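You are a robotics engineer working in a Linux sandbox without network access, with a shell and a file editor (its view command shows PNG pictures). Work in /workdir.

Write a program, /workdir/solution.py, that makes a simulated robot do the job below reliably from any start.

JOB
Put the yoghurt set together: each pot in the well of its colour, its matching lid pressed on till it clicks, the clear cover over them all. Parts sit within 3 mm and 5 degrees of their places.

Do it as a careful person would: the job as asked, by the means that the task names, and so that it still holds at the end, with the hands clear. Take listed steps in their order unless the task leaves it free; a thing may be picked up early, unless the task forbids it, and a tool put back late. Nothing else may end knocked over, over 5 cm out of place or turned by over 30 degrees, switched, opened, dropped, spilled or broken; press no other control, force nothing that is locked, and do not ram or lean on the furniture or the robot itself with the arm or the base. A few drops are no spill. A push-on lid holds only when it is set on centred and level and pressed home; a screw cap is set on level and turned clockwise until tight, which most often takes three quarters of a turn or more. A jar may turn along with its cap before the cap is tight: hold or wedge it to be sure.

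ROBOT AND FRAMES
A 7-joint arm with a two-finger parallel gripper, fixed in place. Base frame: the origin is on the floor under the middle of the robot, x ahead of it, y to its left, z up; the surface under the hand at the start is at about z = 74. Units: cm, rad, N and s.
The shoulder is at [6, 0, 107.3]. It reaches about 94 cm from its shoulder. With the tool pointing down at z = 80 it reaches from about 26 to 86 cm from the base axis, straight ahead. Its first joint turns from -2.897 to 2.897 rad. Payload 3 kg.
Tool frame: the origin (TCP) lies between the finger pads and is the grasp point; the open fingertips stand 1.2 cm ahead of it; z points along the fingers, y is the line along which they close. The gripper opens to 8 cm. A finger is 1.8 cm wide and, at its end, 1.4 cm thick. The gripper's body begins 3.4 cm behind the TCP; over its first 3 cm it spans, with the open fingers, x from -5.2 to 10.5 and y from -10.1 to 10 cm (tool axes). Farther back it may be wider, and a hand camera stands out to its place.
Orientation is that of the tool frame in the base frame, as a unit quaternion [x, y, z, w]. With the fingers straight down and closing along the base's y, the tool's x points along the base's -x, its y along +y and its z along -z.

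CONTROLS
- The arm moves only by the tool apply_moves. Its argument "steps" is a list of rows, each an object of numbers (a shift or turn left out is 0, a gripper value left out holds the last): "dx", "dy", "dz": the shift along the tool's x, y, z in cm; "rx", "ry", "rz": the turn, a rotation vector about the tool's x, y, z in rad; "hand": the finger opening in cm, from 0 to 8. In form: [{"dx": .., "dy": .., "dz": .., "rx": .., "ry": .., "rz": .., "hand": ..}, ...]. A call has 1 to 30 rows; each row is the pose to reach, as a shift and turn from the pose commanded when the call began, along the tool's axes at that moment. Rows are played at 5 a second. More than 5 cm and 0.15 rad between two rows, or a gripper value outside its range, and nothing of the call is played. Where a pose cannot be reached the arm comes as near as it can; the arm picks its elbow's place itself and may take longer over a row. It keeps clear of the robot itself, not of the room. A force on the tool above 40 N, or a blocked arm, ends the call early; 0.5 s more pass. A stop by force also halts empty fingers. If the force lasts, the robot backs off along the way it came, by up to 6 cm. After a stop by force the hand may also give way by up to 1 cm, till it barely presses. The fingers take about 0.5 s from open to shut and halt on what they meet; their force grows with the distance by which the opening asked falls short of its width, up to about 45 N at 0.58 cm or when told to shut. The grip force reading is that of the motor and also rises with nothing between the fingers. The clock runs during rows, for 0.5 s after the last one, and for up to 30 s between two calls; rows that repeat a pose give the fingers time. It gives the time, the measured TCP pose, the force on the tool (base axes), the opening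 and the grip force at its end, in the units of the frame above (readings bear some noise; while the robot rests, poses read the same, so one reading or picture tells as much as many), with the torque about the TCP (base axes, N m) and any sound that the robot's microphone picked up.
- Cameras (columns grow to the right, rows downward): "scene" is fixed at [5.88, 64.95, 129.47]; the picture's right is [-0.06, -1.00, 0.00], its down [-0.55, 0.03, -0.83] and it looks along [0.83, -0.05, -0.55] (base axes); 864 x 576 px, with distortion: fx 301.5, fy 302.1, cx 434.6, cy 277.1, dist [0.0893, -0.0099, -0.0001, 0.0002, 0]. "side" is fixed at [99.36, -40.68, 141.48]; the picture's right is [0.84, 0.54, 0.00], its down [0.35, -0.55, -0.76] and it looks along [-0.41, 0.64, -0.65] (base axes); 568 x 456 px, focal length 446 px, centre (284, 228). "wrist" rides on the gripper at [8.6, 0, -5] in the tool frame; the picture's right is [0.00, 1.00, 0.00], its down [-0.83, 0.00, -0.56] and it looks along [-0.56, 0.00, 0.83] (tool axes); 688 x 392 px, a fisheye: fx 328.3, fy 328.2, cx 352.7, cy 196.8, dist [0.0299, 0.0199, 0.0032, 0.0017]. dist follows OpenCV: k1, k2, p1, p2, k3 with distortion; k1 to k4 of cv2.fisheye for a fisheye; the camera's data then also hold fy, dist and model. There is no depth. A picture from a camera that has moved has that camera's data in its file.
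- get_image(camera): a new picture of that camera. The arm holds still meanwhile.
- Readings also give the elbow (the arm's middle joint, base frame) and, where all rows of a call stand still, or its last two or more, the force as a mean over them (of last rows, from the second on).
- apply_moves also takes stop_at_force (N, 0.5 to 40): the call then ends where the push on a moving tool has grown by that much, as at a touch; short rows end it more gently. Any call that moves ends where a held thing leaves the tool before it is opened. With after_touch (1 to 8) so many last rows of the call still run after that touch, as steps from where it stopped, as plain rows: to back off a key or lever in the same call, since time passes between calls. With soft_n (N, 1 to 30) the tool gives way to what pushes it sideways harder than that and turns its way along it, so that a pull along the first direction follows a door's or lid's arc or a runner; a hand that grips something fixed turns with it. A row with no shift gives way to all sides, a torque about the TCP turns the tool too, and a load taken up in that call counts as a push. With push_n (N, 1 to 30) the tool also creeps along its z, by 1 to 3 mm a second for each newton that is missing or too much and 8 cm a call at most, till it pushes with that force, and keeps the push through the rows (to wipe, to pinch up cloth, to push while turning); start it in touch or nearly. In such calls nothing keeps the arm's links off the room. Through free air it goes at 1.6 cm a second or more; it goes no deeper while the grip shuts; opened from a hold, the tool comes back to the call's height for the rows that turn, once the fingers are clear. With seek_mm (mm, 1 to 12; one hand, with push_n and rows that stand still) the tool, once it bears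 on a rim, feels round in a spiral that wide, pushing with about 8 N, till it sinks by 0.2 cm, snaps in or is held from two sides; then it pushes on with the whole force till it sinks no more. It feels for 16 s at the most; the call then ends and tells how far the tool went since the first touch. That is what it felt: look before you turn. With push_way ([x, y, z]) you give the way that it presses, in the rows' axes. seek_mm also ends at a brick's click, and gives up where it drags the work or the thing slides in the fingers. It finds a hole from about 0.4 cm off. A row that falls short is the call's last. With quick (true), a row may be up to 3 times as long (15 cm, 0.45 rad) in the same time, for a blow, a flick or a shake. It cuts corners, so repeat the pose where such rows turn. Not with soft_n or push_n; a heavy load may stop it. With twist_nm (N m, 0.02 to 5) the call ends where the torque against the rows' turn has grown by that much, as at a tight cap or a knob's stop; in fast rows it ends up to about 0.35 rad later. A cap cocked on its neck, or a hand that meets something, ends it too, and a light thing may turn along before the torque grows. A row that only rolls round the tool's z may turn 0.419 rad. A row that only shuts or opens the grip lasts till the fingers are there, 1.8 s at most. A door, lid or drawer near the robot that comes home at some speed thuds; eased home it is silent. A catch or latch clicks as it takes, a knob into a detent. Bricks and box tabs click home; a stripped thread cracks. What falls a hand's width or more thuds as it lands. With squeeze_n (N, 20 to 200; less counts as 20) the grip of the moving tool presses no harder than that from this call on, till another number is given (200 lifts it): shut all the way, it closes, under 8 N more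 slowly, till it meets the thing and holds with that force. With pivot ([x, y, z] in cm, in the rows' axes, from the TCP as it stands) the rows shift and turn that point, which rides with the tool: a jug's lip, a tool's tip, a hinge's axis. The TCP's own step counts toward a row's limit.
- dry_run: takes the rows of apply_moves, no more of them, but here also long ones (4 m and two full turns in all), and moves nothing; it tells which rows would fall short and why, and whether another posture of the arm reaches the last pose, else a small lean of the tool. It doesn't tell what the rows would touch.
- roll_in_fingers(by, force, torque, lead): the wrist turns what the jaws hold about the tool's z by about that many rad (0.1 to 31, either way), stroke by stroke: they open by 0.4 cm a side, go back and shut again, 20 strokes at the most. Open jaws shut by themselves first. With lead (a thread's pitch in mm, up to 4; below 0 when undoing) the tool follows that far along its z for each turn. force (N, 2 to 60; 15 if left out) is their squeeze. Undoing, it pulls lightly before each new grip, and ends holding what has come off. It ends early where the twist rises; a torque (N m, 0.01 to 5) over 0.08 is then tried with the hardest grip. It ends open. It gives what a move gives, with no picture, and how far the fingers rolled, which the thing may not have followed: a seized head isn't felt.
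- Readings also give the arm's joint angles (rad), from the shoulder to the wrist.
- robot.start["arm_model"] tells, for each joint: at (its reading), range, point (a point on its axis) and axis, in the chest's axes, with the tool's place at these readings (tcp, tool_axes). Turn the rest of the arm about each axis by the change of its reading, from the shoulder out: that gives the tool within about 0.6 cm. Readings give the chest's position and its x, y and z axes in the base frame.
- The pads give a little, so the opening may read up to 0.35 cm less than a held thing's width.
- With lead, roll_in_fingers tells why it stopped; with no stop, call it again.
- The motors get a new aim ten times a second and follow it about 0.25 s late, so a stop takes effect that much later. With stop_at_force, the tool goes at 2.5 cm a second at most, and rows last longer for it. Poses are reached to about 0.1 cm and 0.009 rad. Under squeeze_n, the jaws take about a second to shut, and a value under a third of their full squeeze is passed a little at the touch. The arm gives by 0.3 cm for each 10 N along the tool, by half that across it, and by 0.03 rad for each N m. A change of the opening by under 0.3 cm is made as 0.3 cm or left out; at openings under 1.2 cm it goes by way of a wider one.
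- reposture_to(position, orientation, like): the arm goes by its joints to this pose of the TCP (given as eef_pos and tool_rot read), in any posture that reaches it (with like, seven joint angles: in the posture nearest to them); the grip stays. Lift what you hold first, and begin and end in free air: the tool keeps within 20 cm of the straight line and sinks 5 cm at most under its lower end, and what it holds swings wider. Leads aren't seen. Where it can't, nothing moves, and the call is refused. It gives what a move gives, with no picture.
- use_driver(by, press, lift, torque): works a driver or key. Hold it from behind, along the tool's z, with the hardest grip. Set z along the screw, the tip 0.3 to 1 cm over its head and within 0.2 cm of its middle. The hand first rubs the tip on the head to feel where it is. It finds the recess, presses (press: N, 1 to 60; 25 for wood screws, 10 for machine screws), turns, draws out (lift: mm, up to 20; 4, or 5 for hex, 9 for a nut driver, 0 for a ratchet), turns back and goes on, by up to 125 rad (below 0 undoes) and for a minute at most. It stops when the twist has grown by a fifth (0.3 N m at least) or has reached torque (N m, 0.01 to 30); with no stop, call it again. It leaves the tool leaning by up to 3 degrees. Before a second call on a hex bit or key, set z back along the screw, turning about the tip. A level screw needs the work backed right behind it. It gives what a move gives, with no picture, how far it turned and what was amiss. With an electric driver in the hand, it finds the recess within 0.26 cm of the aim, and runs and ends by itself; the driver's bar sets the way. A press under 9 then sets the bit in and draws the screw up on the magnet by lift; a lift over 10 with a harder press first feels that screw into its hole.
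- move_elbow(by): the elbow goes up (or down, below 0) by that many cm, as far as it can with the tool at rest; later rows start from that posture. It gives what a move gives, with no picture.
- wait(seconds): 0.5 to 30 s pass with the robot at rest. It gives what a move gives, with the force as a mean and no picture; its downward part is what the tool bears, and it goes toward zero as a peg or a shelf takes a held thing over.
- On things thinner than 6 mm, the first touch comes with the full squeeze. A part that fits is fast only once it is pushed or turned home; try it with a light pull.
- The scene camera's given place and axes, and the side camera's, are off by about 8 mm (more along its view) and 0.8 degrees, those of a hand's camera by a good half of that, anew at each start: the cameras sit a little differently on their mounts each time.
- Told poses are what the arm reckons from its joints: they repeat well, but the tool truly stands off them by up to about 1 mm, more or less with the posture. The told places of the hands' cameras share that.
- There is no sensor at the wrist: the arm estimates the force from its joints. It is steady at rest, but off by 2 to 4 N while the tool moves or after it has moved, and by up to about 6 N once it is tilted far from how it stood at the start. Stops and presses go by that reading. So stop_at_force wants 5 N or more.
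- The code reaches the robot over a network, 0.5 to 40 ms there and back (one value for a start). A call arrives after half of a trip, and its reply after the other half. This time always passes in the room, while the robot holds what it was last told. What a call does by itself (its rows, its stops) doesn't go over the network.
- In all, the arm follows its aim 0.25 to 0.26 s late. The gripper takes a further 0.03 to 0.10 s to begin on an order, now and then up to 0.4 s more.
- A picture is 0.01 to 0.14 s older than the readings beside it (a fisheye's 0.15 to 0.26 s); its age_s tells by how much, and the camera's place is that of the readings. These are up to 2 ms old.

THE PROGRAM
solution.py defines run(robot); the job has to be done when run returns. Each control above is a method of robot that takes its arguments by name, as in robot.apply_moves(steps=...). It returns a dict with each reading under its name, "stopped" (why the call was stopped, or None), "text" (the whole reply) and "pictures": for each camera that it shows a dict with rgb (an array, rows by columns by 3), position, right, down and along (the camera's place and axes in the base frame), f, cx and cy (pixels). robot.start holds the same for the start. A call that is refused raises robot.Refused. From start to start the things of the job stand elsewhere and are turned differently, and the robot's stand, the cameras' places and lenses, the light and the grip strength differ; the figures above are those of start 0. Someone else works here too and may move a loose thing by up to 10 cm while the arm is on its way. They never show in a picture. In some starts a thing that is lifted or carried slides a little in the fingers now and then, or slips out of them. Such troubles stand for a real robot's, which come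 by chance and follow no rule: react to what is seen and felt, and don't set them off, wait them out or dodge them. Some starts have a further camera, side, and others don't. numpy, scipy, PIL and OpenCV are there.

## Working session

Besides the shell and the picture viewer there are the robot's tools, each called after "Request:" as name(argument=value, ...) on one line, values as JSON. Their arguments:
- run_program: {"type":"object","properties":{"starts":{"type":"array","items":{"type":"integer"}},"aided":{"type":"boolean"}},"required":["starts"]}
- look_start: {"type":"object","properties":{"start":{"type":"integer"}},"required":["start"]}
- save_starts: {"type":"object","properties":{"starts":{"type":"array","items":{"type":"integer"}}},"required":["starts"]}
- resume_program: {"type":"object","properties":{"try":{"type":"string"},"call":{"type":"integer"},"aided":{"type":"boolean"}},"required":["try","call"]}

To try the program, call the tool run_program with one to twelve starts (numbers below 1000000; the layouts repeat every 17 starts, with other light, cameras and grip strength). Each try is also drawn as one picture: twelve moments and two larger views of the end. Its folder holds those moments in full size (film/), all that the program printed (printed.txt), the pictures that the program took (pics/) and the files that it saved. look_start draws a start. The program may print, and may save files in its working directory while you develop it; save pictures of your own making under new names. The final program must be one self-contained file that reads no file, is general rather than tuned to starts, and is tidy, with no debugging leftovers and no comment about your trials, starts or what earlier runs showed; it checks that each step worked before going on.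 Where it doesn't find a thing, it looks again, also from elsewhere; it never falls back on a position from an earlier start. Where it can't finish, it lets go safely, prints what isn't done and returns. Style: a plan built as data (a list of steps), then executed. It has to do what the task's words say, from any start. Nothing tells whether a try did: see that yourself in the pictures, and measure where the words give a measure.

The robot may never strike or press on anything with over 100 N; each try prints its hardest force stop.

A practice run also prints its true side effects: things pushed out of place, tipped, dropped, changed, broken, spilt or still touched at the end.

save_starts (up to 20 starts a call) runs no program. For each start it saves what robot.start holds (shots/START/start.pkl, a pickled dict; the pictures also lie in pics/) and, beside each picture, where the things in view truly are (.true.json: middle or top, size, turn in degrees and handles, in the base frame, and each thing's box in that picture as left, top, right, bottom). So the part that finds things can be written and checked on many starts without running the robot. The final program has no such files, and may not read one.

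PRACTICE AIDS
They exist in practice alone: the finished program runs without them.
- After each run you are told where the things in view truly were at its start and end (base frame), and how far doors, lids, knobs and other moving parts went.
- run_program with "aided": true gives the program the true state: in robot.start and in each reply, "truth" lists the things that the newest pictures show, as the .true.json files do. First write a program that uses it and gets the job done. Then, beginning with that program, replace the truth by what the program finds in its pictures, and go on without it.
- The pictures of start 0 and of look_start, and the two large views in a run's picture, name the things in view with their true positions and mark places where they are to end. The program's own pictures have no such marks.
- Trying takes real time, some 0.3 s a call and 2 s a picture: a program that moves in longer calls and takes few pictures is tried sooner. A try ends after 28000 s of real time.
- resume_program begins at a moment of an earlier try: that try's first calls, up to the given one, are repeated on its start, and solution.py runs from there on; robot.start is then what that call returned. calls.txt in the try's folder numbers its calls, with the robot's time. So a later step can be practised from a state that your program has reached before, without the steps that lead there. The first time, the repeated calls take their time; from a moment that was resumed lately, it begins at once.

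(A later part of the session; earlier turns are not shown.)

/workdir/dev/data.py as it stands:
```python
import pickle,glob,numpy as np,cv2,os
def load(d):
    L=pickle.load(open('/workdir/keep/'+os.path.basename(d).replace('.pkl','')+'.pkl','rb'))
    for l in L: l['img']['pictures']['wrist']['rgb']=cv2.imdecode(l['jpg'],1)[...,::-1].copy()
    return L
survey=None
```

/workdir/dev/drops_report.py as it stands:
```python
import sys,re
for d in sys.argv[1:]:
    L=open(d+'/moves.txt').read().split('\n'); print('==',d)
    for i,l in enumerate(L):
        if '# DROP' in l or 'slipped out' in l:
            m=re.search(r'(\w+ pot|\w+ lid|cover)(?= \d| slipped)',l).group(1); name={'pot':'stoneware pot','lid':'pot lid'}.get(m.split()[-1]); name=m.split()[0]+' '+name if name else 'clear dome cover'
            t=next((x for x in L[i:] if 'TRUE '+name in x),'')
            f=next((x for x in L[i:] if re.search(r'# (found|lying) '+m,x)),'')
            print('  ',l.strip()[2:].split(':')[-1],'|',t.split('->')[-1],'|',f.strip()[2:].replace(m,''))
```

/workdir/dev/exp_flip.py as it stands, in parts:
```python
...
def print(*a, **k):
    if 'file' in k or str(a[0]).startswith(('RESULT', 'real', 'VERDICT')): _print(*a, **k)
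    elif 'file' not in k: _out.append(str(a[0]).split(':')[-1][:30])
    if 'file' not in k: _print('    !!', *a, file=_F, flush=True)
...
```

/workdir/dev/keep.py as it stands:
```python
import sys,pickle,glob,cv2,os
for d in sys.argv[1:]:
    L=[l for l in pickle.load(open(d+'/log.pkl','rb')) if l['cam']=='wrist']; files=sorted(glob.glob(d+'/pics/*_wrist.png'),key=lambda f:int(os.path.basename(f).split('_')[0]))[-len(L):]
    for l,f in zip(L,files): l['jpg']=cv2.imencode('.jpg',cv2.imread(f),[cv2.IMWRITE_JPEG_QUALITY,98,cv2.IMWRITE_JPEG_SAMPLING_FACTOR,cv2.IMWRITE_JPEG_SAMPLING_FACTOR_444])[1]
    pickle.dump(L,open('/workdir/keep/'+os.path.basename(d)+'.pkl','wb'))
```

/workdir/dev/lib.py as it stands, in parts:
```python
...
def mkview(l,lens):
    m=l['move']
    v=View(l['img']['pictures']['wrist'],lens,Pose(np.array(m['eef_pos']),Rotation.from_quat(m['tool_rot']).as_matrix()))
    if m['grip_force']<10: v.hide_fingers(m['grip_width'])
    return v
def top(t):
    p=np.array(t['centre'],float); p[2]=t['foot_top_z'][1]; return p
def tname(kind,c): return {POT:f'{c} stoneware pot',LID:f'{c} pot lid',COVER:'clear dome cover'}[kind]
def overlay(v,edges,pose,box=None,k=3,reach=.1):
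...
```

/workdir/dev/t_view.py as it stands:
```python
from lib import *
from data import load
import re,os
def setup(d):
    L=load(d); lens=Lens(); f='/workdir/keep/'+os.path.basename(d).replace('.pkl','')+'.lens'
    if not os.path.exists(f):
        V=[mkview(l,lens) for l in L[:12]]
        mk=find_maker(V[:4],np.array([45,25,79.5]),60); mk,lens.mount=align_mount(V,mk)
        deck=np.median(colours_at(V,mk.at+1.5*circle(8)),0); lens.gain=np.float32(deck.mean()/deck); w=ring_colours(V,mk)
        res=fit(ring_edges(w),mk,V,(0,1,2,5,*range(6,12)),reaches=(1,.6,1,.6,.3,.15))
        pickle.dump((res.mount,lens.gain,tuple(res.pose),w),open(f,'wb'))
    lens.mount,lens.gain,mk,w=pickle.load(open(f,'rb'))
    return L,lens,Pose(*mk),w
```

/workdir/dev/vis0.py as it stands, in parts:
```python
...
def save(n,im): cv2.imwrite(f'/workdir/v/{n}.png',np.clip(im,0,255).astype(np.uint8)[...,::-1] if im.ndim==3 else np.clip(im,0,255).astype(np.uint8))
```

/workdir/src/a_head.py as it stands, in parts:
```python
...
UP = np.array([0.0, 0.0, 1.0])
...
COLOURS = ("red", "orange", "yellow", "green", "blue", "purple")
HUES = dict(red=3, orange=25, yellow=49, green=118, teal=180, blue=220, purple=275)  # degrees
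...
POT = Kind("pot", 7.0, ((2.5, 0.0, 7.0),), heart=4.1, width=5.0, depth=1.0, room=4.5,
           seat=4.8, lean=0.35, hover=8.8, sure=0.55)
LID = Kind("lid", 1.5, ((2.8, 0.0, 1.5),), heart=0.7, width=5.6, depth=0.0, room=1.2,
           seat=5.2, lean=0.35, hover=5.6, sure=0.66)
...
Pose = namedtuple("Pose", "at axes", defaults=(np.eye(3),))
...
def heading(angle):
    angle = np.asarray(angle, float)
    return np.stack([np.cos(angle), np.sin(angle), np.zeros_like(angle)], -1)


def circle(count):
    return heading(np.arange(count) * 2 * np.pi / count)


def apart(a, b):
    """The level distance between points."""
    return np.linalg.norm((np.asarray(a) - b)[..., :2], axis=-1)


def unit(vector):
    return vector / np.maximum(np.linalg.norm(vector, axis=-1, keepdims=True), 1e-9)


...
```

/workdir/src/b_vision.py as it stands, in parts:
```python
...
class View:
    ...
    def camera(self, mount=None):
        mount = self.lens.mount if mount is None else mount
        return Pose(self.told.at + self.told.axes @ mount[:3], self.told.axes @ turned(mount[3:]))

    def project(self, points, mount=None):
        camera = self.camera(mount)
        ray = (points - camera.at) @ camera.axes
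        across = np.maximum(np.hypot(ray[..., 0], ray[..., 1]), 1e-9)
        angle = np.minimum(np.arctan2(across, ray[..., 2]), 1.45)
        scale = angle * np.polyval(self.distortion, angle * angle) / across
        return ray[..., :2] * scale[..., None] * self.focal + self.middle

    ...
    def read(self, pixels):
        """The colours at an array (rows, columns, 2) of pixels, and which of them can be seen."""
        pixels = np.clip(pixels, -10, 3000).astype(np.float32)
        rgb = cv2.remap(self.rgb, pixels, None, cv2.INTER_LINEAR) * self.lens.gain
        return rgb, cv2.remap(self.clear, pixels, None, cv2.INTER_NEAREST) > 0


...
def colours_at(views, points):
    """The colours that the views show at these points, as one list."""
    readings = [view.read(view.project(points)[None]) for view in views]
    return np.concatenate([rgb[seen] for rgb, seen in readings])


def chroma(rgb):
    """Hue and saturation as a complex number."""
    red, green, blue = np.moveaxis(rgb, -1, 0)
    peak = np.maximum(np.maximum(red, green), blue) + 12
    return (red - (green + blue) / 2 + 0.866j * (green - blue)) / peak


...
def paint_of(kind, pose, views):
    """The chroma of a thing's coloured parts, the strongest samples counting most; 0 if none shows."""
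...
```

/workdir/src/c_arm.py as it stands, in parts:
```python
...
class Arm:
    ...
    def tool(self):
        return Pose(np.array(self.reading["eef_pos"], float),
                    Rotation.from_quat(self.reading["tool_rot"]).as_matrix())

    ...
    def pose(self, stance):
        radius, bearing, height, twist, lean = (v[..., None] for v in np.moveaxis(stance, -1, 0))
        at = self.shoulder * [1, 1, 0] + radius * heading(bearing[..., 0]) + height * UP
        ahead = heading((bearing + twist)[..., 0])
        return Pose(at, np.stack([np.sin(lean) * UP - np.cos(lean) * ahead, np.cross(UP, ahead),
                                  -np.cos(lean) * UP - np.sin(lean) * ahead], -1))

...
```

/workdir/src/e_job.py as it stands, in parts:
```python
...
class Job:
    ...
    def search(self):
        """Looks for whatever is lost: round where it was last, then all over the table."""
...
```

Request:
run_program(starts=[87,88,89,90,91,92,93,94], aided=true)

```text
start 87: the program ran to its end; ended at 1338 s after 700 calls; force stops 1, the hardest at 40 N; side effects: yog lid green on the floor; picture: runs/021_start87/film.png
truly, at the start (base frame, cm): yoghurt maker middle [44.6, 36.6, 76.7], turned -49.0 degrees; red stoneware pot middle [30.7, 62.9, 77.5], turned 8.0 degrees; orange stoneware pot middle [22.5, 72.2, 77.5], turned -29.0 degrees; yellow stoneware pot middle [9.7, 71.5, 77.5], turned 152.0 degrees; green stoneware pot middle [20.0, 82.4, 77.5], turned 171.0 degrees; blue stoneware pot middle [39.7, 59.4, 77.5], turned 131.0 degrees; purple stoneware pot middle [61.8, 43.0, 77.5], turned -13.0 degrees; clear dome cover middle [65.6, 14.3, 78.9], turned -59.0 degrees; red pot lid middle [35.5, 19.9, 74.7], turned 32.0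 degrees; orange pot lid middle [16.6, 57.5, 74.7], turned 85.0 degrees; yellow pot lid middle [26.1, 52.8, 74.7], turned -65.0 degrees; green pot lid middle [55.7, -2.9, 74.7], turned -62.0 degrees; blue pot lid middle [47.8, 3.8, 74.7], turned -3.0 degrees; purple pot lid middle [37.1, 70.9, 74.7], turned -174.0 degrees
truly, at the end (base frame, cm): yoghurt maker middle [44.6, 36.6, 76.7], turned -49.0 degrees; red stoneware pot middle [37.5, 35.4, 80.8], turned -12.0 degrees; orange stoneware pot middle [42.3, 29.8, 80.8], turned -114.0 degrees; yellow stoneware pot middle [49.3, 31.2, 80.8], turned -121.0 degrees; green stoneware pot middle [51.8, 37.9, 80.8], turned -171.0 degrees; blue stoneware pot middle [47.0, 43.5, 80.8], turned 115.0 degrees; purple stoneware pot middle [39.9, 42.1, 80.8], turned -16.0 degrees; clear dome cover middle [65.6, 14.3, 78.9], turned -59.0 degrees; red pot lid middle [37.5, 35.4, 84.0], turned 41.0 degrees; orange pot lid middle [42.3, 29.8, 84.0], turned -13.0 degrees; yellow pot lid middle [49.3, 31.2, 84.0], turned -82.0 degrees; green pot lid middle [39.5, -8.1, 0.7], turned 170.0 degrees; blue pot lid middle [47.0, 43.5, 84.0], turned 82.0 degrees; purple pot lid middle [39.9, 42.1, 84.0], turned 159.0 degrees
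Not done: press the green lid on; put the cover on
real 2127 s, cpu 414 s, calls 699, pictures 278
VERDICT [('green pot lid', [-2.76, -37.89, -83.3], 180), ('cover', [21.0, -22.3, -4.5], 0)]

start 88: the program ran to its end; ended at 558 s after 271 calls; force stops 0; side effects: none; picture: runs/021_start88/film.png
truly, at the start (base frame, cm): yoghurt maker middle [51.2, 9.0, 76.7], turned -89.0 degrees; red stoneware pot middle [27.9, 24.1, 77.5], turned 91.0 degrees; orange stoneware pot middle [61.3, 37.1, 77.5], turned 147.0 degrees; yellow stoneware pot middle [36.0, 55.2, 77.5], turned -91.0 degrees; green stoneware pot middle [44.2, 55.0, 77.5], turned 31.0 degrees; blue stoneware pot middle [52.6, 33.4, 77.5], turned 2.0 degrees; purple stoneware pot middle [38.8, 35.7, 77.5], turned -82.0 degrees; clear dome cover middle [62.7, -18.2, 78.9], turned -156.0 degrees; red pot lid middle [34.5, -5.6, 74.7], turned 173.0 degrees; orange pot lid middle [78.0, 44.3, 74.7], turned 119.0 degrees; yellow pot lid middle [32.0, 8.3, 74.7], turned 81.0 degrees; green pot lid middle [50.8, -40.3, 74.7], turned 68.0 degrees; blue pot lid middle [44.7, -28.5, 74.7], turned -41.0 degrees; purple pot lid middle [38.9, 26.8, 74.7], turned 37.0 degrees
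truly, at the end (base frame, cm): yoghurt maker middle [51.2, 9.1, 76.7], turned -89.0 degrees; red stoneware pot middle [44.9, 12.5, 80.8], turned 61.0 degrees; orange stoneware pot middle [45.0, 5.3, 80.8], turned 92.0 degrees; yellow stoneware pot middle [51.4, 1.9, 80.8], turned -150.0 degrees; green stoneware pot middle [57.6, 5.6, 80.8], turned 40.0 degrees; blue stoneware pot middle [57.5, 12.8, 80.8], turned -60.0 degrees; purple stoneware pot middle [51.1, 16.3, 80.8], turned -109.0 degrees; clear dome cover middle [51.3, 9.1, 83.4], turned -117.0 degrees; red pot lid middle [44.9, 12.5, 84.0], turned 50.0 degrees; orange pot lid middle [45.0, 5.3, 84.0], turned 32.0 degrees; yellow pot lid middle [51.4, 1.9, 84.0], turned 117.0 degrees; green pot lid middle [57.6, 5.6, 84.0], turned 58.0 degrees; blue pot lid middle [57.5, 12.8, 84.0], turned 91.0 degrees; purple pot lid middle [51.1, 16.3, 84.0], turned 52.0 degrees
The set is together.
real 858 s, cpu 66 s, calls 270, pictures 78
VERDICT ok

start 89: the program ran to its end; ended at 664 s after 315 calls; force stops 0; side effects: none; picture: runs/021_start89/film.png
truly, at the start (base frame, cm): yoghurt maker middle [40.3, 64.9, 76.7], turned 179.0 degrees; red stoneware pot middle [-4.2, 58.3, 77.5], turned 83.0 degrees; orange stoneware pot middle [5.5, 82.3, 77.5], turned 45.0 degrees; yellow stoneware pot middle [15.9, 45.1, 77.5], turned -175.0 degrees; green stoneware pot middle [8.1, 73.6, 77.5], turned -164.0 degrees; blue stoneware pot middle [18.3, 54.8, 77.5], turned -44.0 degrees; purple stoneware pot middle [16.1, 68.1, 77.5], turned -52.0 degrees; clear dome cover middle [69.9, 57.4, 78.9], turned -13.0 degrees; red pot lid middle [48.1, 46.3, 74.7], turned 100.0 degrees;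 orange pot lid middle [36.9, 47.6, 74.7], turned -173.0 degrees; yellow pot lid middle [5.8, 65.5, 74.7], turned 74.0 degrees; green pot lid middle [78.9, 36.9, 74.7], turned -52.0 degrees; blue pot lid middle [64.5, 38.7, 74.7], turned 158.0 degrees; purple pot lid middle [7.1, 48.3, 74.7], turned 164.0 degrees
truly, at the end (base frame, cm): yoghurt maker middle [40.3, 64.9, 76.7], turned 179.0 degrees; red stoneware pot middle [44.0, 71.1, 80.8], turned 46.0 degrees; orange stoneware pot middle [36.8, 71.2, 80.8], turned -4.0 degrees; yellow stoneware pot middle [33.1, 65.2, 80.8], turned 175.0 degrees; green stoneware pot middle [36.5, 58.8, 80.8], turned -132.0 degrees; blue stoneware pot middle [43.8, 58.7, 80.8], turned -63.0 degrees; purple stoneware pot middle [47.4, 64.8, 80.8], turned -116.0 degrees; clear dome cover middle [40.2, 64.9, 83.4], turned 5.0 degrees; red pot lid middle [44.0, 71.1, 84.0], turned 166.0 degrees; orange pot lid middle [36.8, 71.2, 84.0], turned 125.0 degrees; yellow pot lid middle [33.1, 65.2, 84.0], turned -6.0 degrees; green pot lid middle [36.5, 58.8, 84.0], turned 42.0 degrees; blue pot lid middle [43.8, 58.7, 84.0], turned 143.0 degrees; purple pot lid middle [47.4, 64.8, 84.0], turned 175.0 degrees
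The set is together.
real 1027 s, cpu 105 s, calls 314, pictures 92
VERDICT ok

start 90: the program ran to its end; ended at 584 s after 294 calls; force stops 0; side effects: none; picture: runs/021_start90/film.png
truly, at the start (base frame, cm): yoghurt maker middle [57.8, 45.9, 76.7], turned -31.0 degrees; red stoneware pot middle [27.5, 43.8, 77.5], turned 89.0 degrees; orange stoneware pot middle [49.2, 64.3, 77.5], turned -34.0 degrees; yellow stoneware pot middle [16.1, 54.3, 77.5], turned -78.0 degrees; green stoneware pot middle [44.7, 81.4, 77.5], turned 51.0 degrees; blue stoneware pot middle [39.8, 36.2, 77.5], turned -127.0 degrees; purple stoneware pot middle [38.5, 47.9, 77.5], turned 119.0 degrees; clear dome cover middle [85.4, 32.5, 78.9], turned -37.0 degrees; red pot lid middle [74.9, 16.3, 74.7], turned -9.0 degrees; orange pot lid middle [36.7, 70.1, 74.7], turned 164.0 degrees; yellow pot lid middle [23.4, 64.2, 74.7], turned -68.0 degrees; green pot lid middle [83.7, 12.6, 74.7], turned 61.0 degrees; blue pot lid middle [55.5, 26.3, 74.7], turned 56.0 degrees; purple pot lid middle [31.4, 58.2, 74.7], turned 53.0 degrees
truly, at the end (base frame, cm): yoghurt maker middle [57.8, 45.9, 76.7], turned -31.0 degrees; red stoneware pot middle [51.4, 42.4, 80.8], turned 68.0 degrees; orange stoneware pot middle [57.7, 38.8, 80.8], turned -106.0 degrees; yellow stoneware pot middle [64.0, 42.2, 80.8], turned -104.0 degrees; green stoneware pot middle [64.1, 49.4, 80.8], turned -49.0 degrees; blue stoneware pot middle [58.1, 53.1, 80.8], turned -129.0 degrees; purple stoneware pot middle [51.7, 49.7, 80.8], turned -127.0 degrees; clear dome cover middle [57.8, 45.9, 83.4], turned 0.0 degrees; red pot lid middle [51.4, 42.4, 84.0], turned 75.0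 degrees; orange pot lid middle [57.7, 38.8, 84.0], turned 100.0 degrees; yellow pot lid middle [64.0, 42.2, 84.0], turned -89.0 degrees; green pot lid middle [64.1, 49.4, 84.0], turned 133.0 degrees; blue pot lid middle [58.1, 53.1, 84.0], turned 4.0 degrees; purple pot lid middle [51.7, 49.7, 84.0], turned 87.0 degrees
The set is together.
real 886 s, cpu 51 s, calls 293, pictures 83
VERDICT ok

start 91: the program ran to its end; ended at 579 s after 299 calls; force stops 0; side effects: none; picture: runs/021_start91/film.png
truly, at the start (base frame, cm): yoghurt maker middle [47.5, 32.3, 76.7], turned 142.0 degrees; red stoneware pot middle [11.2, 62.2, 77.5], turned -136.0 degrees; orange stoneware pot middle [42.2, 59.6, 77.5], turned 170.0 degrees; yellow stoneware pot middle [20.4, 67.7, 77.5], turned -171.0 degrees; green stoneware pot middle [47.3, 78.6, 77.5], turned 178.0 degrees; blue stoneware pot middle [64.8, 44.7, 77.5], turned 2.0 degrees; purple stoneware pot middle [55.7, 49.9, 77.5], turned 37.0 degrees; clear dome cover middle [79.5, 25.9, 78.9], turned -34.0 degrees; red pot lid middle [58.3, 16.3, 74.7], turned -23.0 degrees; orange pot lid middle [9.9, 45.1, 74.7], turned -91.0 degrees; yellow pot lid middle [26.3, 33.5, 74.7], turned 38.0 degrees; green pot lid middle [77.1, 5.1, 74.7], turned -46.0 degrees; blue pot lid middle [64.9, 12.1, 74.7], turned -123.0 degrees; purple pot lid middle [28.1, 51.9, 74.7], turned -170.0 degrees
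truly, at the end (base frame, cm): yoghurt maker middle [47.5, 32.3, 76.7], turned 142.0 degrees; red stoneware pot middle [54.2, 35.1, 80.8], turned 175.0 degrees; orange stoneware pot middle [48.4, 39.5, 80.8], turned 91.0 degrees; yellow stoneware pot middle [41.8, 36.9, 80.8], turned 157.0 degrees; green stoneware pot middle [40.8, 29.6, 80.8], turned -170.0 degrees; blue stoneware pot middle [46.5, 25.1, 80.8], turned -27.0 degrees; purple stoneware pot middle [53.2, 27.9, 80.8], turned 68.0 degrees; clear dome cover middle [47.6, 32.4, 83.4], turned -4.0 degrees; red pot lid middle [54.2, 35.1, 84.0], turned -22.0 degrees; orange pot lid middle [48.4, 39.5, 84.0], turned 175.0 degrees; yellow pot lid middle [41.8, 36.9, 84.0], turned -46.0 degrees; green pot lid middle [40.8, 29.6, 84.0], turned 19.0 degrees; blue pot lid middle [46.5, 25.1, 84.0], turned -161.0 degrees; purple pot lid middle [53.2, 27.9, 84.0], turned 179.0 degrees
The set is together.
real 909 s, cpu 73 s, calls 298, pictures 94
VERDICT ok

start 92: the program ran to its end; ended at 1505 s after 668 calls; force stops 0; side effects: yog lid blue on the floor; picture: runs/021_start92/film.png
truly, at the start (base frame, cm): yoghurt maker middle [61.0, 37.8, 76.7], turned -28.0 degrees; red stoneware pot middle [25.3, 62.2, 77.5], turned 45.0 degrees; orange stoneware pot middle [38.7, 50.7, 77.5], turned 39.0 degrees; yellow stoneware pot middle [20.0, 47.5, 77.5], turned -101.0 degrees; green stoneware pot middle [32.8, 68.9, 77.5], turned -79.0 degrees; blue stoneware pot middle [37.4, 42.2, 77.5], turned -32.0 degrees; purple stoneware pot middle [26.9, 41.5, 77.5], turned -169.0 degrees; clear dome cover middle [94.6, 18.8, 78.9], turned 134.0 degrees; red pot lid middle [54.1,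 17.9, 74.7], turned -28.0 degrees; orange pot lid middle [47.8, 24.4, 74.7], turned -35.0 degrees; yellow pot lid middle [37.8, 31.7, 74.7], turned 51.0 degrees; green pot lid middle [85.0, -1.4, 74.7], turned -147.0 degrees; blue pot lid middle [71.5, 19.1, 74.7], turned -15.0 degrees; purple pot lid middle [51.0, 56.2, 74.7], turned -146.0 degrees
truly, at the end (base frame, cm): yoghurt maker middle [61.0, 37.8, 76.7], turned -28.0 degrees; red stoneware pot middle [54.9, 34.1, 80.8], turned 89.0 degrees; orange stoneware pot middle [61.3, 30.6, 80.8], turned 11.0 degrees; yellow stoneware pot middle [67.4, 34.4, 80.8], turned 39.0 degrees; green stoneware pot middle [67.2, 41.6, 80.8], turned -26.0 degrees; blue stoneware pot middle [60.8, 44.9, 80.8], turned -45.0 degrees; purple stoneware pot middle [54.7, 41.3, 80.8], turned 168.0 degrees; clear dome cover middle [94.6, 18.8, 78.9], turned 134.0 degrees; red pot lid middle [54.9, 34.1, 84.0], turned 63.0 degrees; orange pot lid middle [61.3, 30.6, 84.0], turned -106.0 degrees; yellow pot lid middle [67.4, 34.4, 84.0], turned -17.0 degrees; green pot lid middle [67.2, 41.6, 84.0], turned 168.0 degrees; blue pot lid middle [30.9, 24.8, 0.7], turned 39.0 degrees; purple pot lid middle [54.7, 41.3, 84.0], turned -151.0 degrees
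Not done: press the blue lid on; put the cover on
real 2524 s, cpu 638 s, calls 667, pictures 265
VERDICT [('blue pot lid', [-23.99, -9.18, -83.3], 180), ('cover', [33.6, -19.0, -4.5], 0)]

start 93: the program ran to its end; ended at 476 s after 251 calls; force stops 0; side effects: none; picture: runs/021_start93/film.png
truly, at the start (base frame, cm): yoghurt maker middle [55.5, 33.6, 76.7], turned -31.0 degrees; red stoneware pot middle [41.4, 22.5, 77.5], turned 157.0 degrees; orange stoneware pot middle [45.9, 55.5, 77.5], turned 138.0 degrees; yellow stoneware pot middle [21.8, 40.6, 77.5], turned -85.0 degrees; green stoneware pot middle [23.3, 61.2, 77.5], turned 76.0 degrees; blue stoneware pot middle [37.0, 72.6, 77.5], turned -135.0 degrees; purple stoneware pot middle [39.7, 60.6, 77.5], turned -27.0 degrees; clear dome cover middle [86.9, 20.5, 78.9], turned -32.0 degrees; red pot lid middle [59.1, 9.1, 74.7], turned 179.0 degrees; orange pot lid middle [14.1, 46.0, 74.7], turned -56.0 degrees; yellow pot lid middle [38.9, 49.6, 74.7], turned -31.0 degrees; green pot lid middle [75.2, 2.0, 74.7], turned -156.0 degrees; blue pot lid middle [70.6, 9.9, 74.7], turned -33.0 degrees; purple pot lid middle [36.6, 37.3, 74.7], turned 80.0 degrees
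truly, at the end (base frame, cm): yoghurt maker middle [55.5, 33.6, 76.7], turned -31.0 degrees; red stoneware pot middle [49.3, 30.2, 80.8], turned 159.0 degrees; orange stoneware pot middle [55.4, 26.5, 80.8], turned 31.0 degrees; yellow stoneware pot middle [61.7, 29.9, 80.8], turned -124.0 degrees; green stoneware pot middle [61.9, 37.1, 80.8], turned 65.0 degrees; blue stoneware pot middle [55.7, 40.9, 80.8], turned 139.0 degrees; purple stoneware pot middle [49.3, 37.4, 80.8], turned -24.0 degrees; clear dome cover middle [55.5, 33.8, 83.4], turned -75.0 degrees; red pot lid middle [49.3, 30.2, 84.0], turned -92.0 degrees; orange pot lid middle [55.4, 26.5, 84.0], turned -96.0 degrees; yellow pot lid middle [61.7, 29.9, 84.0], turned -76.0 degrees; green pot lid middle [61.9, 37.1, 84.0], turned -53.0 degrees; blue pot lid middle [55.7, 40.9, 84.0], turned -27.0 degrees; purple pot lid middle [49.3, 37.4, 84.0], turned 116.0 degrees
The set is together.
real 741 s, cpu 32 s, calls 250, pictures 73
VERDICT ok

start 94: the program ran to its end; ended at 1423 s after 549 calls; force stops 0; side effects: none; picture: runs/021_start94/film.png
truly, at the start (base frame, cm): yoghurt maker middle [55.1, 19.7, 76.7], turned -55.0 degrees; red stoneware pot middle [30.7, 45.3, 77.5], turned -52.0 degrees; orange stoneware pot middle [25.1, 39.1, 77.5], turned -95.0 degrees; yellow stoneware pot middle [28.7, 61.6, 77.5], turned 166.0 degrees; green stoneware pot middle [32.1, 23.3, 77.5], turned 30.0 degrees; blue stoneware pot middle [53.1, -1.9, 77.5], turned -76.0 degrees; purple stoneware pot middle [68.3, 33.1, 77.5], turned 59.0 degrees; clear dome cover middle [78.1, -0.4, 78.9], turned -53.0 degrees; red pot lid middle [56.4, -12.0, 74.7], turned 35.0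 degrees; orange pot lid middle [44.1, 65.9, 74.7], turned -68.0 degrees; yellow pot lid middle [47.6, 37.0, 74.7], turned 30.0 degrees; green pot lid middle [63.6, -9.1, 74.7], turned -56.0 degrees; blue pot lid middle [79.4, -23.9, 74.7], turned 122.0 degrees; purple pot lid middle [50.1, 54.8, 74.7], turned -168.0 degrees
truly, at the end (base frame, cm): yoghurt maker middle [55.1, 19.7, 76.7], turned -55.0 degrees; red stoneware pot middle [47.9, 19.0, 80.8], turned -84.0 degrees; orange stoneware pot middle [52.1, 13.2, 80.8], turned -143.0 degrees; yellow stoneware pot middle [60.2, 12.8, 81.6], turned 171.0 degrees; green stoneware pot middle [62.3, 20.2, 80.8], turned 13.0 degrees; blue stoneware pot middle [58.2, 26.2, 80.8], turned -64.0 degrees; purple stoneware pot middle [51.0, 25.6, 80.8], turned 89.0 degrees; clear dome cover middle [78.1, -0.4, 78.9], turned -53.0 degrees; red pot lid middle [47.9, 19.0, 84.0], turned 142.0 degrees; orange pot lid middle [52.1, 13.2, 84.0], turned -147.0 degrees; yellow pot lid middle [47.6, 37.0, 74.7], turned 30.0 degrees; green pot lid middle [62.3, 20.2, 84.0], turned -4.0 degrees; blue pot lid middle [58.2, 26.2, 84.0], turned 84.0 degrees; purple pot lid middle [51.0, 25.6, 84.0], turned 113.0 degrees
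Not done: set the yellow pot in its well; press the yellow lid on; put the cover on
real 2380 s, cpu 713 s, calls 548, pictures 223
VERDICT [('yellow stoneware pot', [0.97, -1.0, 0.8], 54), ('yellow pot lid', [-3.37, 11.4, -9.3], 0), ('cover', [23.0, -20.1, -4.5], 0)]
```

```bash
cd /workdir && python3 dev/keep.py runs/021_*; python3 dev/drops_report.py runs/021_*; grep -n "force" runs/021_start87/moves.txt | grep -v "stop_at_force" | cut -c1-330
```

```text
== runs/021_start87
   DROP yellow pot 3 26 |  [3.8, 66.2, 76.5] tilt 90 | found  [9.84, 71.37, 81.01] 0.90 1.42 0.00
    the yellow pot slipped out of the fingers |  [3.8, 66.2, 76.5] tilt 90 | lying  [1.19, 63.8, 76.51] 1.57 0.94
   DROP green pot 2 23 |  [51.5, 37.8, 89.7] tilt 1 | found  [20.02, 82.26, 81.01] 0.83 6.25 0.00
   DROP green lid 5 15 |  [39.5, -8.1, 0.7] tilt 180 | 
   DROP purple lid 4 12 |  [38.9, 66.2, 74.7] tilt 0 | found  [38.93, 66.06, 75.51] 1.00 3.71 0.00
== runs/021_start88
   DROP red pot 6 11 |  [34.3, 21.5, 77.5] tilt 0 | found  [34.35, 21.54, 81.05] 0.90 5.95 0.00
   DROP green pot 5 24 |  [42.3, 51.9, 77.5] tilt 0 | found  [42.25, 52.0, 81.05] 0.87 21.53 0.00
   DROP yellow lid 4 10 |  [29.7, 7.6, 74.7] tilt 180 | found  [29.68, 7.72, 75.55] 0.93 0.15 3.14
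   DROP purple lid 4 15 |  [40.9, 26.0, 74.7] tilt 0 | found  [40.86, 26.04, 75.55] 0.97 0.70 0.00
   DROP cover 3 15 |  [65.1, -9.4, 78.9] tilt 0 | lying  [65.07, -9.31, 83.85] 0.00 0.53
== runs/021_start89
   DROP yellow pot 2 12 |  [33.1, 65.2, 89.6] tilt 0 | found  [15.99, 45.0, 80.99] 0.85 4.69 0.00
   DROP purple pot 2 16 |  [16.9, 74.7, 76.5] tilt 90 | lying  [17.3, 78.09, 76.47] 1.57 0.93
   DROP purple lid 5 16 |  [15.7, 53.0, 74.7] tilt 0 | found  [15.71, 52.93, 75.49] 0.95 0.92 0.00
   DROP red lid 3 19 |  [47.6, 45.9, 74.7] tilt 0 | found  [47.61, 45.8, 75.49] 0.92 0.93 0.00
   DROP cover 9 15 |  [47.1, 66.4, 84.5] tilt 35 | lying  [49.87, 66.63, 88.52] 0.61 0.49
== runs/021_start90
   DROP red pot 2 11 |  [51.5, 42.4, 89.6] tilt 0 | found  [27.57, 43.68, 81.01] 0.89 3.61 0.00
   DROP purple pot 2 10 |  [38.9, 65.6, 76.5] tilt 90 | lying  [42.22, 66.21, 76.5] 1.57 0.91
   DROP red lid 4 15 |  [72.1, 21.3, 74.7] tilt 0 | found  [72.16, 21.21, 75.51] 0.99 1.39 0.00
   DROP orange lid 3 20 |  [36.4, 70.2, 74.7] tilt 0 | found  [36.46, 70.13, 75.51] 0.91 1.50 0.00
== runs/021_start91
   DROP red pot 2 17 |  [54.3, 35.0, 89.6] tilt 0 | found  [11.2, 62.23, 81.08] 0.75 5.95 0.00
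   DROP yellow pot 6 15 |  [28.3, 60.7, 77.5] tilt 0 | found  [28.26, 60.74, 81.08] 0.87 4.10 0.00
   DROP purple lid 2 26 |  [27.0, 52.1, 74.7] tilt 0 | found  [27.0, 52.06, 75.58] 0.99 9.29 0.00
   DROP orange lid 3 14 |  [9.9, 43.6, 74.7] tilt 0 | lying  [9.85, 43.63, 75.58] 0.00 0.83
== runs/021_start92
   DROP yellow pot 6 20 |  [25.0, 47.8, 76.5] tilt 90 | lying  [22.39, 50.1, 76.54] 1.57 0.90
   DROP green pot 6 18 |  [39.8, 66.1, 77.5] tilt 0 | found  [39.77, 66.08, 81.04] 0.94 36.90 0.00
   DROP blue lid 12 21 |  [30.9, 24.8, 0.7] tilt 180 | 
   DROP green lid 6 17 |  [81.7, 10.2, 74.7] tilt 0 | found  [81.69, 10.16, 75.54] 0.96 0.21 0.00
== runs/021_start93
   DROP red pot 5 8 |  [43.6, 25.1, 77.5] tilt 0 | found  [43.55, 25.04, 81.05] 0.93 6.17 0.00
   DROP green pot 3 16 |  [61.9, 37.0, 89.6] tilt 0 | found  [23.44, 61.26, 81.05] 0.84 36.80 0.00
   DROP blue lid 5 20 |  [69.6, 12.1, 74.7] tilt 0 | found  [69.59, 12.0, 75.55] 0.93 2.42 0.00
   DROP green lid 2 18 |  [61.9, 37.1, 89.5] tilt 0 | found  [75.16, 2.11, 75.55] 0.99 2.74 0.00
   DROP cover 5 16 |  [92.6, 24.7, 78.9] tilt 0 | found  [92.7, 24.65, 83.85] 0.76 4.62 0.00
== runs/021_start94
   DROP red pot 7 13 |  [40.9, 34.3, 77.5] tilt 0 | found  [40.87, 34.28, 81.04] 0.91 4.92 0.00
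   DROP yellow pot 19 23 |  [60.2, 12.8, 81.6] tilt 54 | lying  [61.62, 11.57, 82.48] 1.57 0.58
   DROP blue lid 6 26 |  [66.1, -19.5, 74.7] tilt 0 | found  [65.95, -19.5, 75.54] 0.99 1.49 0.00
205:97 apply 3  t 188.5 [9.96, 71.09, 79.62] F [1.2, 1.4, 0.9] g 6.44 0.0 q [1.63, 1.14, 0.19, 1.11, -1.14, 1.5, -0.82]  stopped in row 1: the force on the tool passed its limit at 40 N (the readings are from after the stop); the commanded pose is now the measured one 
```

```bash
cd /workdir && sed -n 186,214p runs/021_start87/moves.txt | cut -c1-220; echo; grep -n -A400 "DROP yellow pot" runs/021_start94/moves.txt | grep -E "yellow|!!" | cut -c1-170 | head -24
```

```text
    TRUE yellow stoneware pot [3.8, 66.2, 76.5] -> [9.9, 71.0, 81.3] tilt 0
    # held yellow pot 0.88 159 [-0.02, 0.01, -0.21] 0.14
    # grip [1.61, 0.01, -0.89]
    # check orange pot False 0.95 188 [0.06, 0.07, 0.0]
    # check green pot False 0.93 172 [0.04, 0.13, 0.0]
    # check orange lid False 0.97 64 [0.05, 0.05, 0.0]
    # check yellow lid False 0.98 51 [0.07, -0.01, 0.0]
93 apply 10  t 182.5 [10.09, 71.08, 83.18] F [1.7, 2.2, -0.9] g 4.93 42.3 q [1.62, 1.07, 0.2, 1.16, -1.14, 1.52, -0.84]   
94 picture 31
    TRUE yellow stoneware pot [9.9, 71.0, 81.3] -> [9.8, 71.1, 81.4] tilt 8
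    # held yellow pot 0.89 161 [-0.02, -0.06, 0.1] 0.05
    # grip [1.59, -0.05, -0.78]
    # check orange pot False 0.93 190 [0.07, 0.1, 0.0]
    # check green pot False 0.90 171 [0.05, 0.17, 0.0]
    # check orange lid False 0.99 67 [0.07, 0.07, 0.0]
    # check yellow lid False 1.00 52 [0.1, 0.03, 0.0]
95 apply 9 {'stop_at_force': 8.0} t 184.9 [9.89, 71.05, 80.66] F [-0.1, 2.5, -0.3] g 4.93 42.2 q [1.63, 1.12, 0.19, 1.13, -1.14, 1.5, -0.82]   
96 apply 12 {'stop_at_force': 8.0} t 187.7 [9.94, 71.1, 79.63] F [-0.3, 2.0, 1.3] g 4.96 42.5 q [1.63, 1.14, 0.19, 1.11, -1.14, 1.5, -0.82]  stopped in row 11: the force on the tool changed by as much as was asked; the c
    # touch [-0.02, 0.05, 0.39] [-0.3, 2.0, 1.3] 
97 apply 3  t 188.5 [9.96, 71.09, 79.62] F [1.2, 1.4, 0.9] g 6.44 0.0 q [1.63, 1.14, 0.19, 1.11, -1.14, 1.5, -0.82]  stopped in row 1: the force on the tool passed its limit at 40 N (the readings are from after the stop)
98 apply 4  t 189.9 [3.97, 71.74, 83.33] F [1.1, 1.6, 0.5] g 6.44 0.0 q [1.7, 1.09, 0.22, 1.12, -1.15, 1.54, -0.85]   
99 move_ 0 {'by': 20} t 190.7 [3.97, 71.74, 83.33] F [1.2, 1.6, 0.5] g 6.44 0.2 q [1.7, 1.09, 0.22, 1.12, -1.15, 1.54, -0.85]   
100 apply 19  t 195.1 [16.38, 65.41, 104.93] F [1.5, 0.8, -1.6] g 6.44 0.2 q [1.07, 0.39, 0.4, 1.63, -0.16, 1.15, 0.1]   
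101 picture 32
    TRUE yellow stoneware pot [9.8, 71.1, 81.4] -> [9.7, 71.2, 77.5] tilt 0
102 apply 5  t 196.6 [17.26, 56.1, 105.04] F [-0.2, 0.7, -1.8] g 6.44 0.1 q [0.98, 0.1, 0.41, 2.01, -0.05, 1.04, 0.03]   
103 picture 33
104 apply 5  t 198.2 [8.23, 51.26, 104.98] F [0.6, 0.0, -2.9] g 6.44 0.0 q [1.03, -0.09, 0.48, 2.22, 0.05, 1.0, -0.04]   
105 picture 34

171:    # DROP yellow pot 19 23
174-    !! set the yellow pot in its well: test drop of the yellow pot
177-    TRUE yellow stoneware pot [28.7, 61.6, 77.5] -> [60.2, 12.8, 81.6] tilt 54
184-    # check yellow lid False 0.94 33 [0.03, 0.06, 0.0]
186-    # seated yellow pot 0.31 25 [-0.24, -0.17, 0.0]
188-    # fallen yellow [58.57, 13.17, 82.04] 0 0.43 149 [60.87, 10.86, 85.2]
189-    # fallen yellow [64.07, 12.67, 74.84] 0 0.47 104 [62.72, 10.94, 82.01]
190-    # fallen yellow [47.07, 36.17, 76.04] 0 0.47 104 [62.72, 10.94, 82.01]
191-    # fallen yellow [64.57, 19.67, 85.64] 0 0.47 104 [62.72, 10.94, 82.01]
192-    # fallen yellow [50.07, 27.67, 90.44] 0 0.47 104 [62.72, 10.94, 82.01]
193-    # fallen yellow [52.07, 3.17, 88.04] 0 0.47 104 [62.72, 10.94, 82.01]
203-    # seated yellow pot 0.25 19 [0.15, -0.04, 0.0]
205-    # fallen yellow [58.57, 13.17, 82.04] 0 0.49 109 [61.72, 11.23, 82.95]
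206-    # fallen yellow [65.07, 14.17, 74.84] 0 0.49 109 [61.72, 11.23, 82.95]
207-    # fallen yellow [47.07, 36.17, 76.04] 0 0.49 109 [61.72, 11.23, 82.95]
208-    # fallen yellow [46.07, 31.67, 80.84] 0 0.49 109 [61.72, 11.23, 82.95]
209-    # fallen yellow [62.07, 10.67, 89.24] 0 0.49 109 [61.72, 11.23, 82.95]
210-    # fallen yellow [49.57, 3.17, 89.24] 0 0.49 109 [61.72, 11.23, 82.95]
236-    # seated yellow pot 0.33 19 [-0.34, -0.33, 0.0]
238-    # fallen yellow [47.03, 36.16, 76.04] 0 0.39 73 [49.31, 32.64, 75.97]
239-    # fallen yellow [60.03, 13.16, 80.84] 0 0.45 131 [59.81, 10.09, 86.48]
240-    # fallen yellow [65.03, 14.16, 76.04] 0 0.46 136 [61.7, 11.89, 85.81]
241-    # fallen yellow [68.03, 17.16, 83.24] 0 0.46 136 [61.7, 11.89, 85.81]
242-    # fallen yellow [68.53, 22.16, 84.44] 0 0.46 136 [61.7, 11.89, 85.81]
```

```bash
cd /workdir && for f in runs/*/moves.txt; do python3 - $f <<'E'
import sys,re
L=open(sys.argv[1]).read().split('\n')
for i,l in enumerate(L):
    if re.match(r'\d+ apply',l) and re.search(r'left the|slip|lost',l):
        j=i-1
        while not re.match(r'\d+ apply\w* 3 ',L[j]): j-=1
        g=lambda x:re.search(r' t ([\d.]+) (\[.*?\]) F .*? g ([\d.]+)',x).groups()
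        print(sys.argv[1][5:-10],g(L[j]),'->',g(l),l.split('stopped')[1][:70])
E
done; grep -c "" runs/*/moves.txt | wc -l; grep -h "slipped" runs/*/printed.txt | sort | uniq -c
```

```text
013_start39 ('221.0', '[31.42, 58.23, 75.63]', '5.46') -> ('223.4', '[47.12, 52.35, 90.38]', '0.0')  in row 10: the held thing left the tool; the commanded pose is now th
013_start42 ('102.4', '[23.47, 61.18, 80.04]', '4.91') -> ('103.6', '[23.48, 61.13, 92.13]', '0.0')  in row 4: the held thing left the tool; the commanded pose is now the
013_start43 ('57.1', '[32.16, 23.37, 80.06]', '4.93') -> ('58.8', '[35.18, 23.92, 92.18]', '0.0')  in row 5: the held thing left the tool; the commanded pose is now the
014_start39 ('83.0', '[39.96, 36.27, 80.03]', '4.9') -> ('84.2', '[39.84, 36.26, 91.46]', '0.0')  in row 4: the held thing left the tool; the commanded pose is now the
015_start63 ('739.5', '[44.39, 34.16, 90.91]', '5.4') -> ('744.1', '[78.03, 0.39, 80.16]', '0.0')  in row 19: the held thing left the tool; the commanded pose is now th
016_start64 ('54.8', '[29.27, 37.41, 80.08]', '4.98') -> ('57.1', '[29.26, 37.4, 89.54]', '0.0')  in row 4: the held thing left the tool; the commanded pose is now the
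016_start64 ('113.2', '[45.79, 36.13, 80.06]', '4.98') -> ('114.4', '[45.76, 36.17, 89.61]', '0.0')  in row 4: the held thing left the tool; the commanded pose is now the
016_start64 ('201.3', '[34.31, 34.66, 80.12]', '4.98') -> ('202.3', '[34.26, 34.68, 89.64]', '0.0')  in row 4: the held thing left the tool; the commanded pose is now the
017_start70 ('138.1', '[9.72, 71.48, 80.07]', '4.91') -> ('139.3', '[9.72, 71.36, 89.37]', '0.0')  in row 4: the held thing left the tool; the commanded pose is now the
021_start87 ('149.2', '[9.74, 71.41, 80.01]', '4.9') -> ('151.0', '[9.58, 67.07, 89.54]', '0.0')  in row 6: the held thing left the tool; the commanded pose is now the
54
      1 press the purple lid on: the purple lid slipped out of the fingers
      1 set the blue pot in its well: the blue pot slipped out of the fingers
      2 set the green pot in its well: the green pot slipped out of the fingers
```

```bash
cd /workdir && grep -h "# found" runs/01[3-8]*/moves.txt runs/021*/moves.txt | python3 -c "
import sys,re,collections,numpy as np
D=collections.defaultdict(list)
for l in sys.stdin:
    m=re.search(r'found (.*?) \[.*\] ([\d.]+) ([\d.]+)',l)
    if m: D[m[1]].append((float(m[2]),float(m[3])))
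for k,v in sorted(D.items()):
    v=np.array(v); print(k,len(v),'share min',np.sort(v[:,0])[:3],'gap max',np.sort(v[:,1])[-5:])
"; cd dev; cat > t.py <<'E'
from t_scan import *
d='../keep/021_start93.pkl'; L,lens,mk,w=setup(d)
M=open('/workdir/runs/021_start93/moves.txt').read().split('\n')
for ln in M:
    if ' picture ' in ln: i=int(ln.split()[-1])
    if 'found green pot' in ln and i>12: break
V=[mkview(l,lens) for l in L[i-2:i+1]]; p=Pose(np.array([23.44,61.26,81.05])); row=[]
for v in V:
    c=paint_of(POT,p,[v]); print(abs(c),np.degrees(np.angle(c)),(v.camera().at-p.at))
    m=v.project(p.at).round().astype(int); row.append(overlay(v,[],p,(m[1]-40,m[1]+40,m[0]-40,m[0]+40),k=4))
save('a',np.hstack(row))
E
OMP_NUM_THREADS=1 python3 t.py
```

```text
blue lid 76 share min [0.72 0.73 0.77] gap max [3.94 3.94 4.07 4.41 4.45]
blue pot 58 share min [0.69 0.7  0.71] gap max [10.68 10.87 11.29 11.76 12.28]
cover 54 share min [0.53 0.59 0.61] gap max [4.62 4.78 7.33 7.98 8.82]
green lid 81 share min [0.67 0.72 0.72] gap max [10.55 10.57 10.68 11.24 11.25]
green pot 65 share min [0.67 0.7  0.73] gap max [31.88 34.58 35.14 36.8  36.9 ]
orange lid 68 share min [0.71 0.76 0.76] gap max [4.57 4.67 5.99 6.26 7.57]
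orange pot 63 share min [0.72 0.73 0.75] gap max [2.27 2.54 2.78 3.31 3.36]
purple lid 80 share min [0.71 0.71 0.72] gap max [ 9.91 10.06 10.24 12.   12.01]
purple pot 64 share min [0.66 0.68 0.71] gap max [14.64 14.84 19.32 19.39 19.75]
red lid 68 share min [0.66 0.75 0.78] gap max [2.28 2.29 2.43 2.44 2.6 ]
red pot 63 share min [0.68 0.69 0.71] gap max [5.95 5.95 6.17 6.7  7.54]
yellow lid 82 share min [0.75 0.75 0.76] gap max [4.88 4.98 5.31 5.4  5.42]
yellow pot 64 share min [0.73 0.73 0.73] gap max [7.33 7.37 7.6  8.49 9.61]
0.42253234286636837 93.3170352770638 [-12.212 -22.531  28.575]
0.4053016925333473 56.21895827806834 [-1.009 -9.721 28.517]
0.4282843317729564 94.82210756826603 [  6.403 -22.981  28.525]
```

View /workdir/v/a.png

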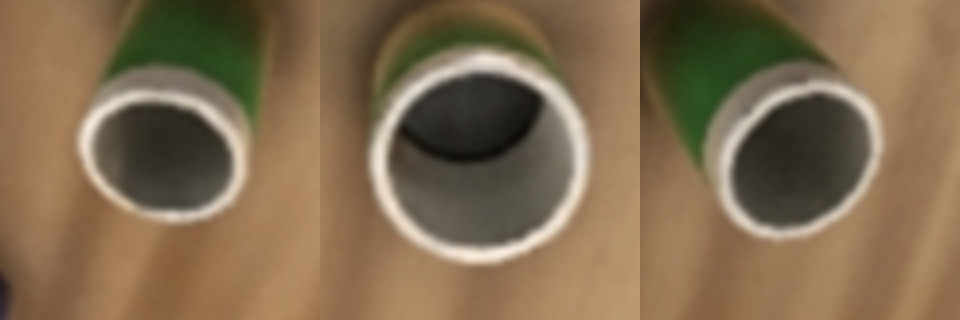

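```bash
cd /workdir/dev; cat > t_hue.py <<'E'
from t_view import *
import collections
def paint2(kind,pose,views,power,depths,spread):
    S,W=[np.zeros(0)],[np.zeros(0)]
    for view in views:
        eye=unit((view.camera().at-pose.at)@pose.axes); 
        if kind is not POT:
            c=chroma(colours_at([view],pose.at+1.2*circle(6))); S.append(c); W.append(np.abs(c)**2*eye[2]**power)
        if np.hypot(*eye[:2])>.3*eye[2]:
            wall=kind.width/2*heading(np.arctan2(eye[1],eye[0])+np.linspace(-spread,spread,5))
            c=chroma(colours_at([view],pose.at+np.concatenate([wall-d*UP for d in (depths if kind is POT else (.7,))]))); S.append(c); W.append(np.abs(c)**2*np.hypot(*eye[:2])**power)
    S,W=np.concatenate(S),np.concatenate(W); return (S*W).sum()/(W.sum()+1e-9)
VAR=[(0,(2.2,3,3.8),.7),(2,(2.2,3,3.8),.7),(4,(2.2,3,3.8),.7),(2,(1.9,2.4,2.9),.5),(4,(1.9,2.4,2.9),.5)]
D=collections.defaultdict(list)
for d in sorted(glob.glob('../keep/01[78]*.pkl')+glob.glob('../keep/021*.pkl')):
    L,lens,mk,w=setup(d); sets=[L[:8]]+[L[i:i+3] for i in range(12,min(len(L),110)-2) if all(abs(l['move']['eef_pos'][2]-105)<.5 for l in L[i:i+3])][::2]
    for n,S in enumerate(sets):
        V=[mkview(l,lens) for l in S]; T={t['name']:t for l in S for t in l['img']['truth']}
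        for k in (POT,LID):
            for c in COLOURS:
                t=T.get(tname(k,c))
                if not t or t['tilt']>2 or t['foot_top_z'][0]>74.3 or (n and np.mean([apart(top(t),v.tool.at) for v in V])>22): continue
                D[k.name,c,n>0].append([np.degrees(np.angle(paint2(k,Pose(top(t)),V,*x)*np.exp(-1j*np.radians(HUES[c])))) for x in VAR])
for k,v in sorted(D.items()):
    v=np.array(v); print(k,len(v),' | '.join('%4.0f %4.0f %4.0f'%(a.min(),np.median(a),a.max()) for a in v.T))
E
OMP_NUM_THREADS=1 python3 t_hue.py
```

```text
('lid', 'blue', False) 22   -1    1    4 |   -2    1    4 |   -3    1    4 |   -2    1    4 |   -3    1    4
('lid', 'blue', True) 5    0    1    2 |   -1   -0    1 |   -2   -1    1 |   -1   -0    2 |   -2   -1    1
('lid', 'green', False) 22   -8    2   11 |   -8    3   11 |   -9    4   12 |   -8    3   10 |   -8    4   12
('lid', 'green', True) 13   -5    2    9 |    0    5   14 |    5    9   16 |    0    5   14 |    4    8   16
('lid', 'orange', False) 22   -5    0    5 |   -4    1    3 |   -3    0    3 |   -4    1    3 |   -3    0    3
('lid', 'orange', True) 25   -2    0    3 |   -1    1    6 |   -1    2    7 |   -1    1    6 |   -1    1    7
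('lid', 'purple', False) 22  -11   -0    7 |  -11   -0    6 |  -12   -1    5 |  -12   -1    5 |  -12   -2    5
('lid', 'purple', True) 32  -12   -0   11 |  -14   -1    8 |  -14   -2    7 |  -14   -1    8 |  -14   -2    7
('lid', 'red', False) 22   -3   -0    2 |   -3   -1    1 |   -4   -1    1 |   -3   -1    1 |   -4   -1    1
('lid', 'red', True) 31   -2   -0    2 |   -3   -1    1 |   -5   -2    1 |   -3   -1    1 |   -5   -2    1
('lid', 'yellow', False) 22   -4   -2    5 |   -3   -1   10 |   -4   -1   10 |   -3   -1    9 |   -4   -1   10
('lid', 'yellow', True) 49   -5   -2    2 |   -3   -1    3 |   -3    0    4 |   -4   -1    3 |   -3    0    4
('pot', 'blue', False) 22    4    7   12 |    4    7   12 |    4    7   12 |    3    6   10 |    3    6   10
('pot', 'blue', True) 6    6   10   12 |    6   10   12 |    6    9   12 |    4    8   11 |    4    7   11
('pot', 'green', False) 22  -35   -7    8 |  -34   -7    8 |  -34   -6    8 |  -28   -2   10 |  -28   -2   11
('pot', 'green', True) 5  -14   -9   -4 |  -13   -8   -4 |  -13   -7   -4 |   -7   -3   -0 |   -6   -2   -0
('pot', 'orange', False) 22   -3   -0    2 |   -4   -0    2 |   -4    0    2 |   -4    0    3 |   -4    1    3
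('pot', 'orange', True) 10   -1    0    1 |   -1    0    1 |   -1    0    1 |   -1    1    2 |   -1    1    2
('pot', 'purple', False) 22   -6    2   16 |   -6    2   16 |   -6    2   15 |   -8   -1   10 |   -8   -1   10
('pot', 'purple', True) 8   -2    4   12 |   -2    3   11 |   -2    3   10 |   -7   -0    5 |   -7   -1    4
('pot', 'red', False) 22   -1    3    5 |   -1    3    5 |   -1    3    5 |   -2    2    4 |   -2    2    4
('pot', 'red', True) 7    1    4    6 |    1    4    6 |    1    3    6 |   -0    3    5 |   -0    2    5
('pot', 'yellow', False) 22   -9   -3    1 |   -9   -3    1 |   -9   -3    1 |   -8   -2    2 |   -8   -2    2
('pot', 'yellow', True) 7   -9   -3   -1 |   -8   -3   -1 |   -8   -2   -0 |   -7   -2    1 |   -7   -2    1
```

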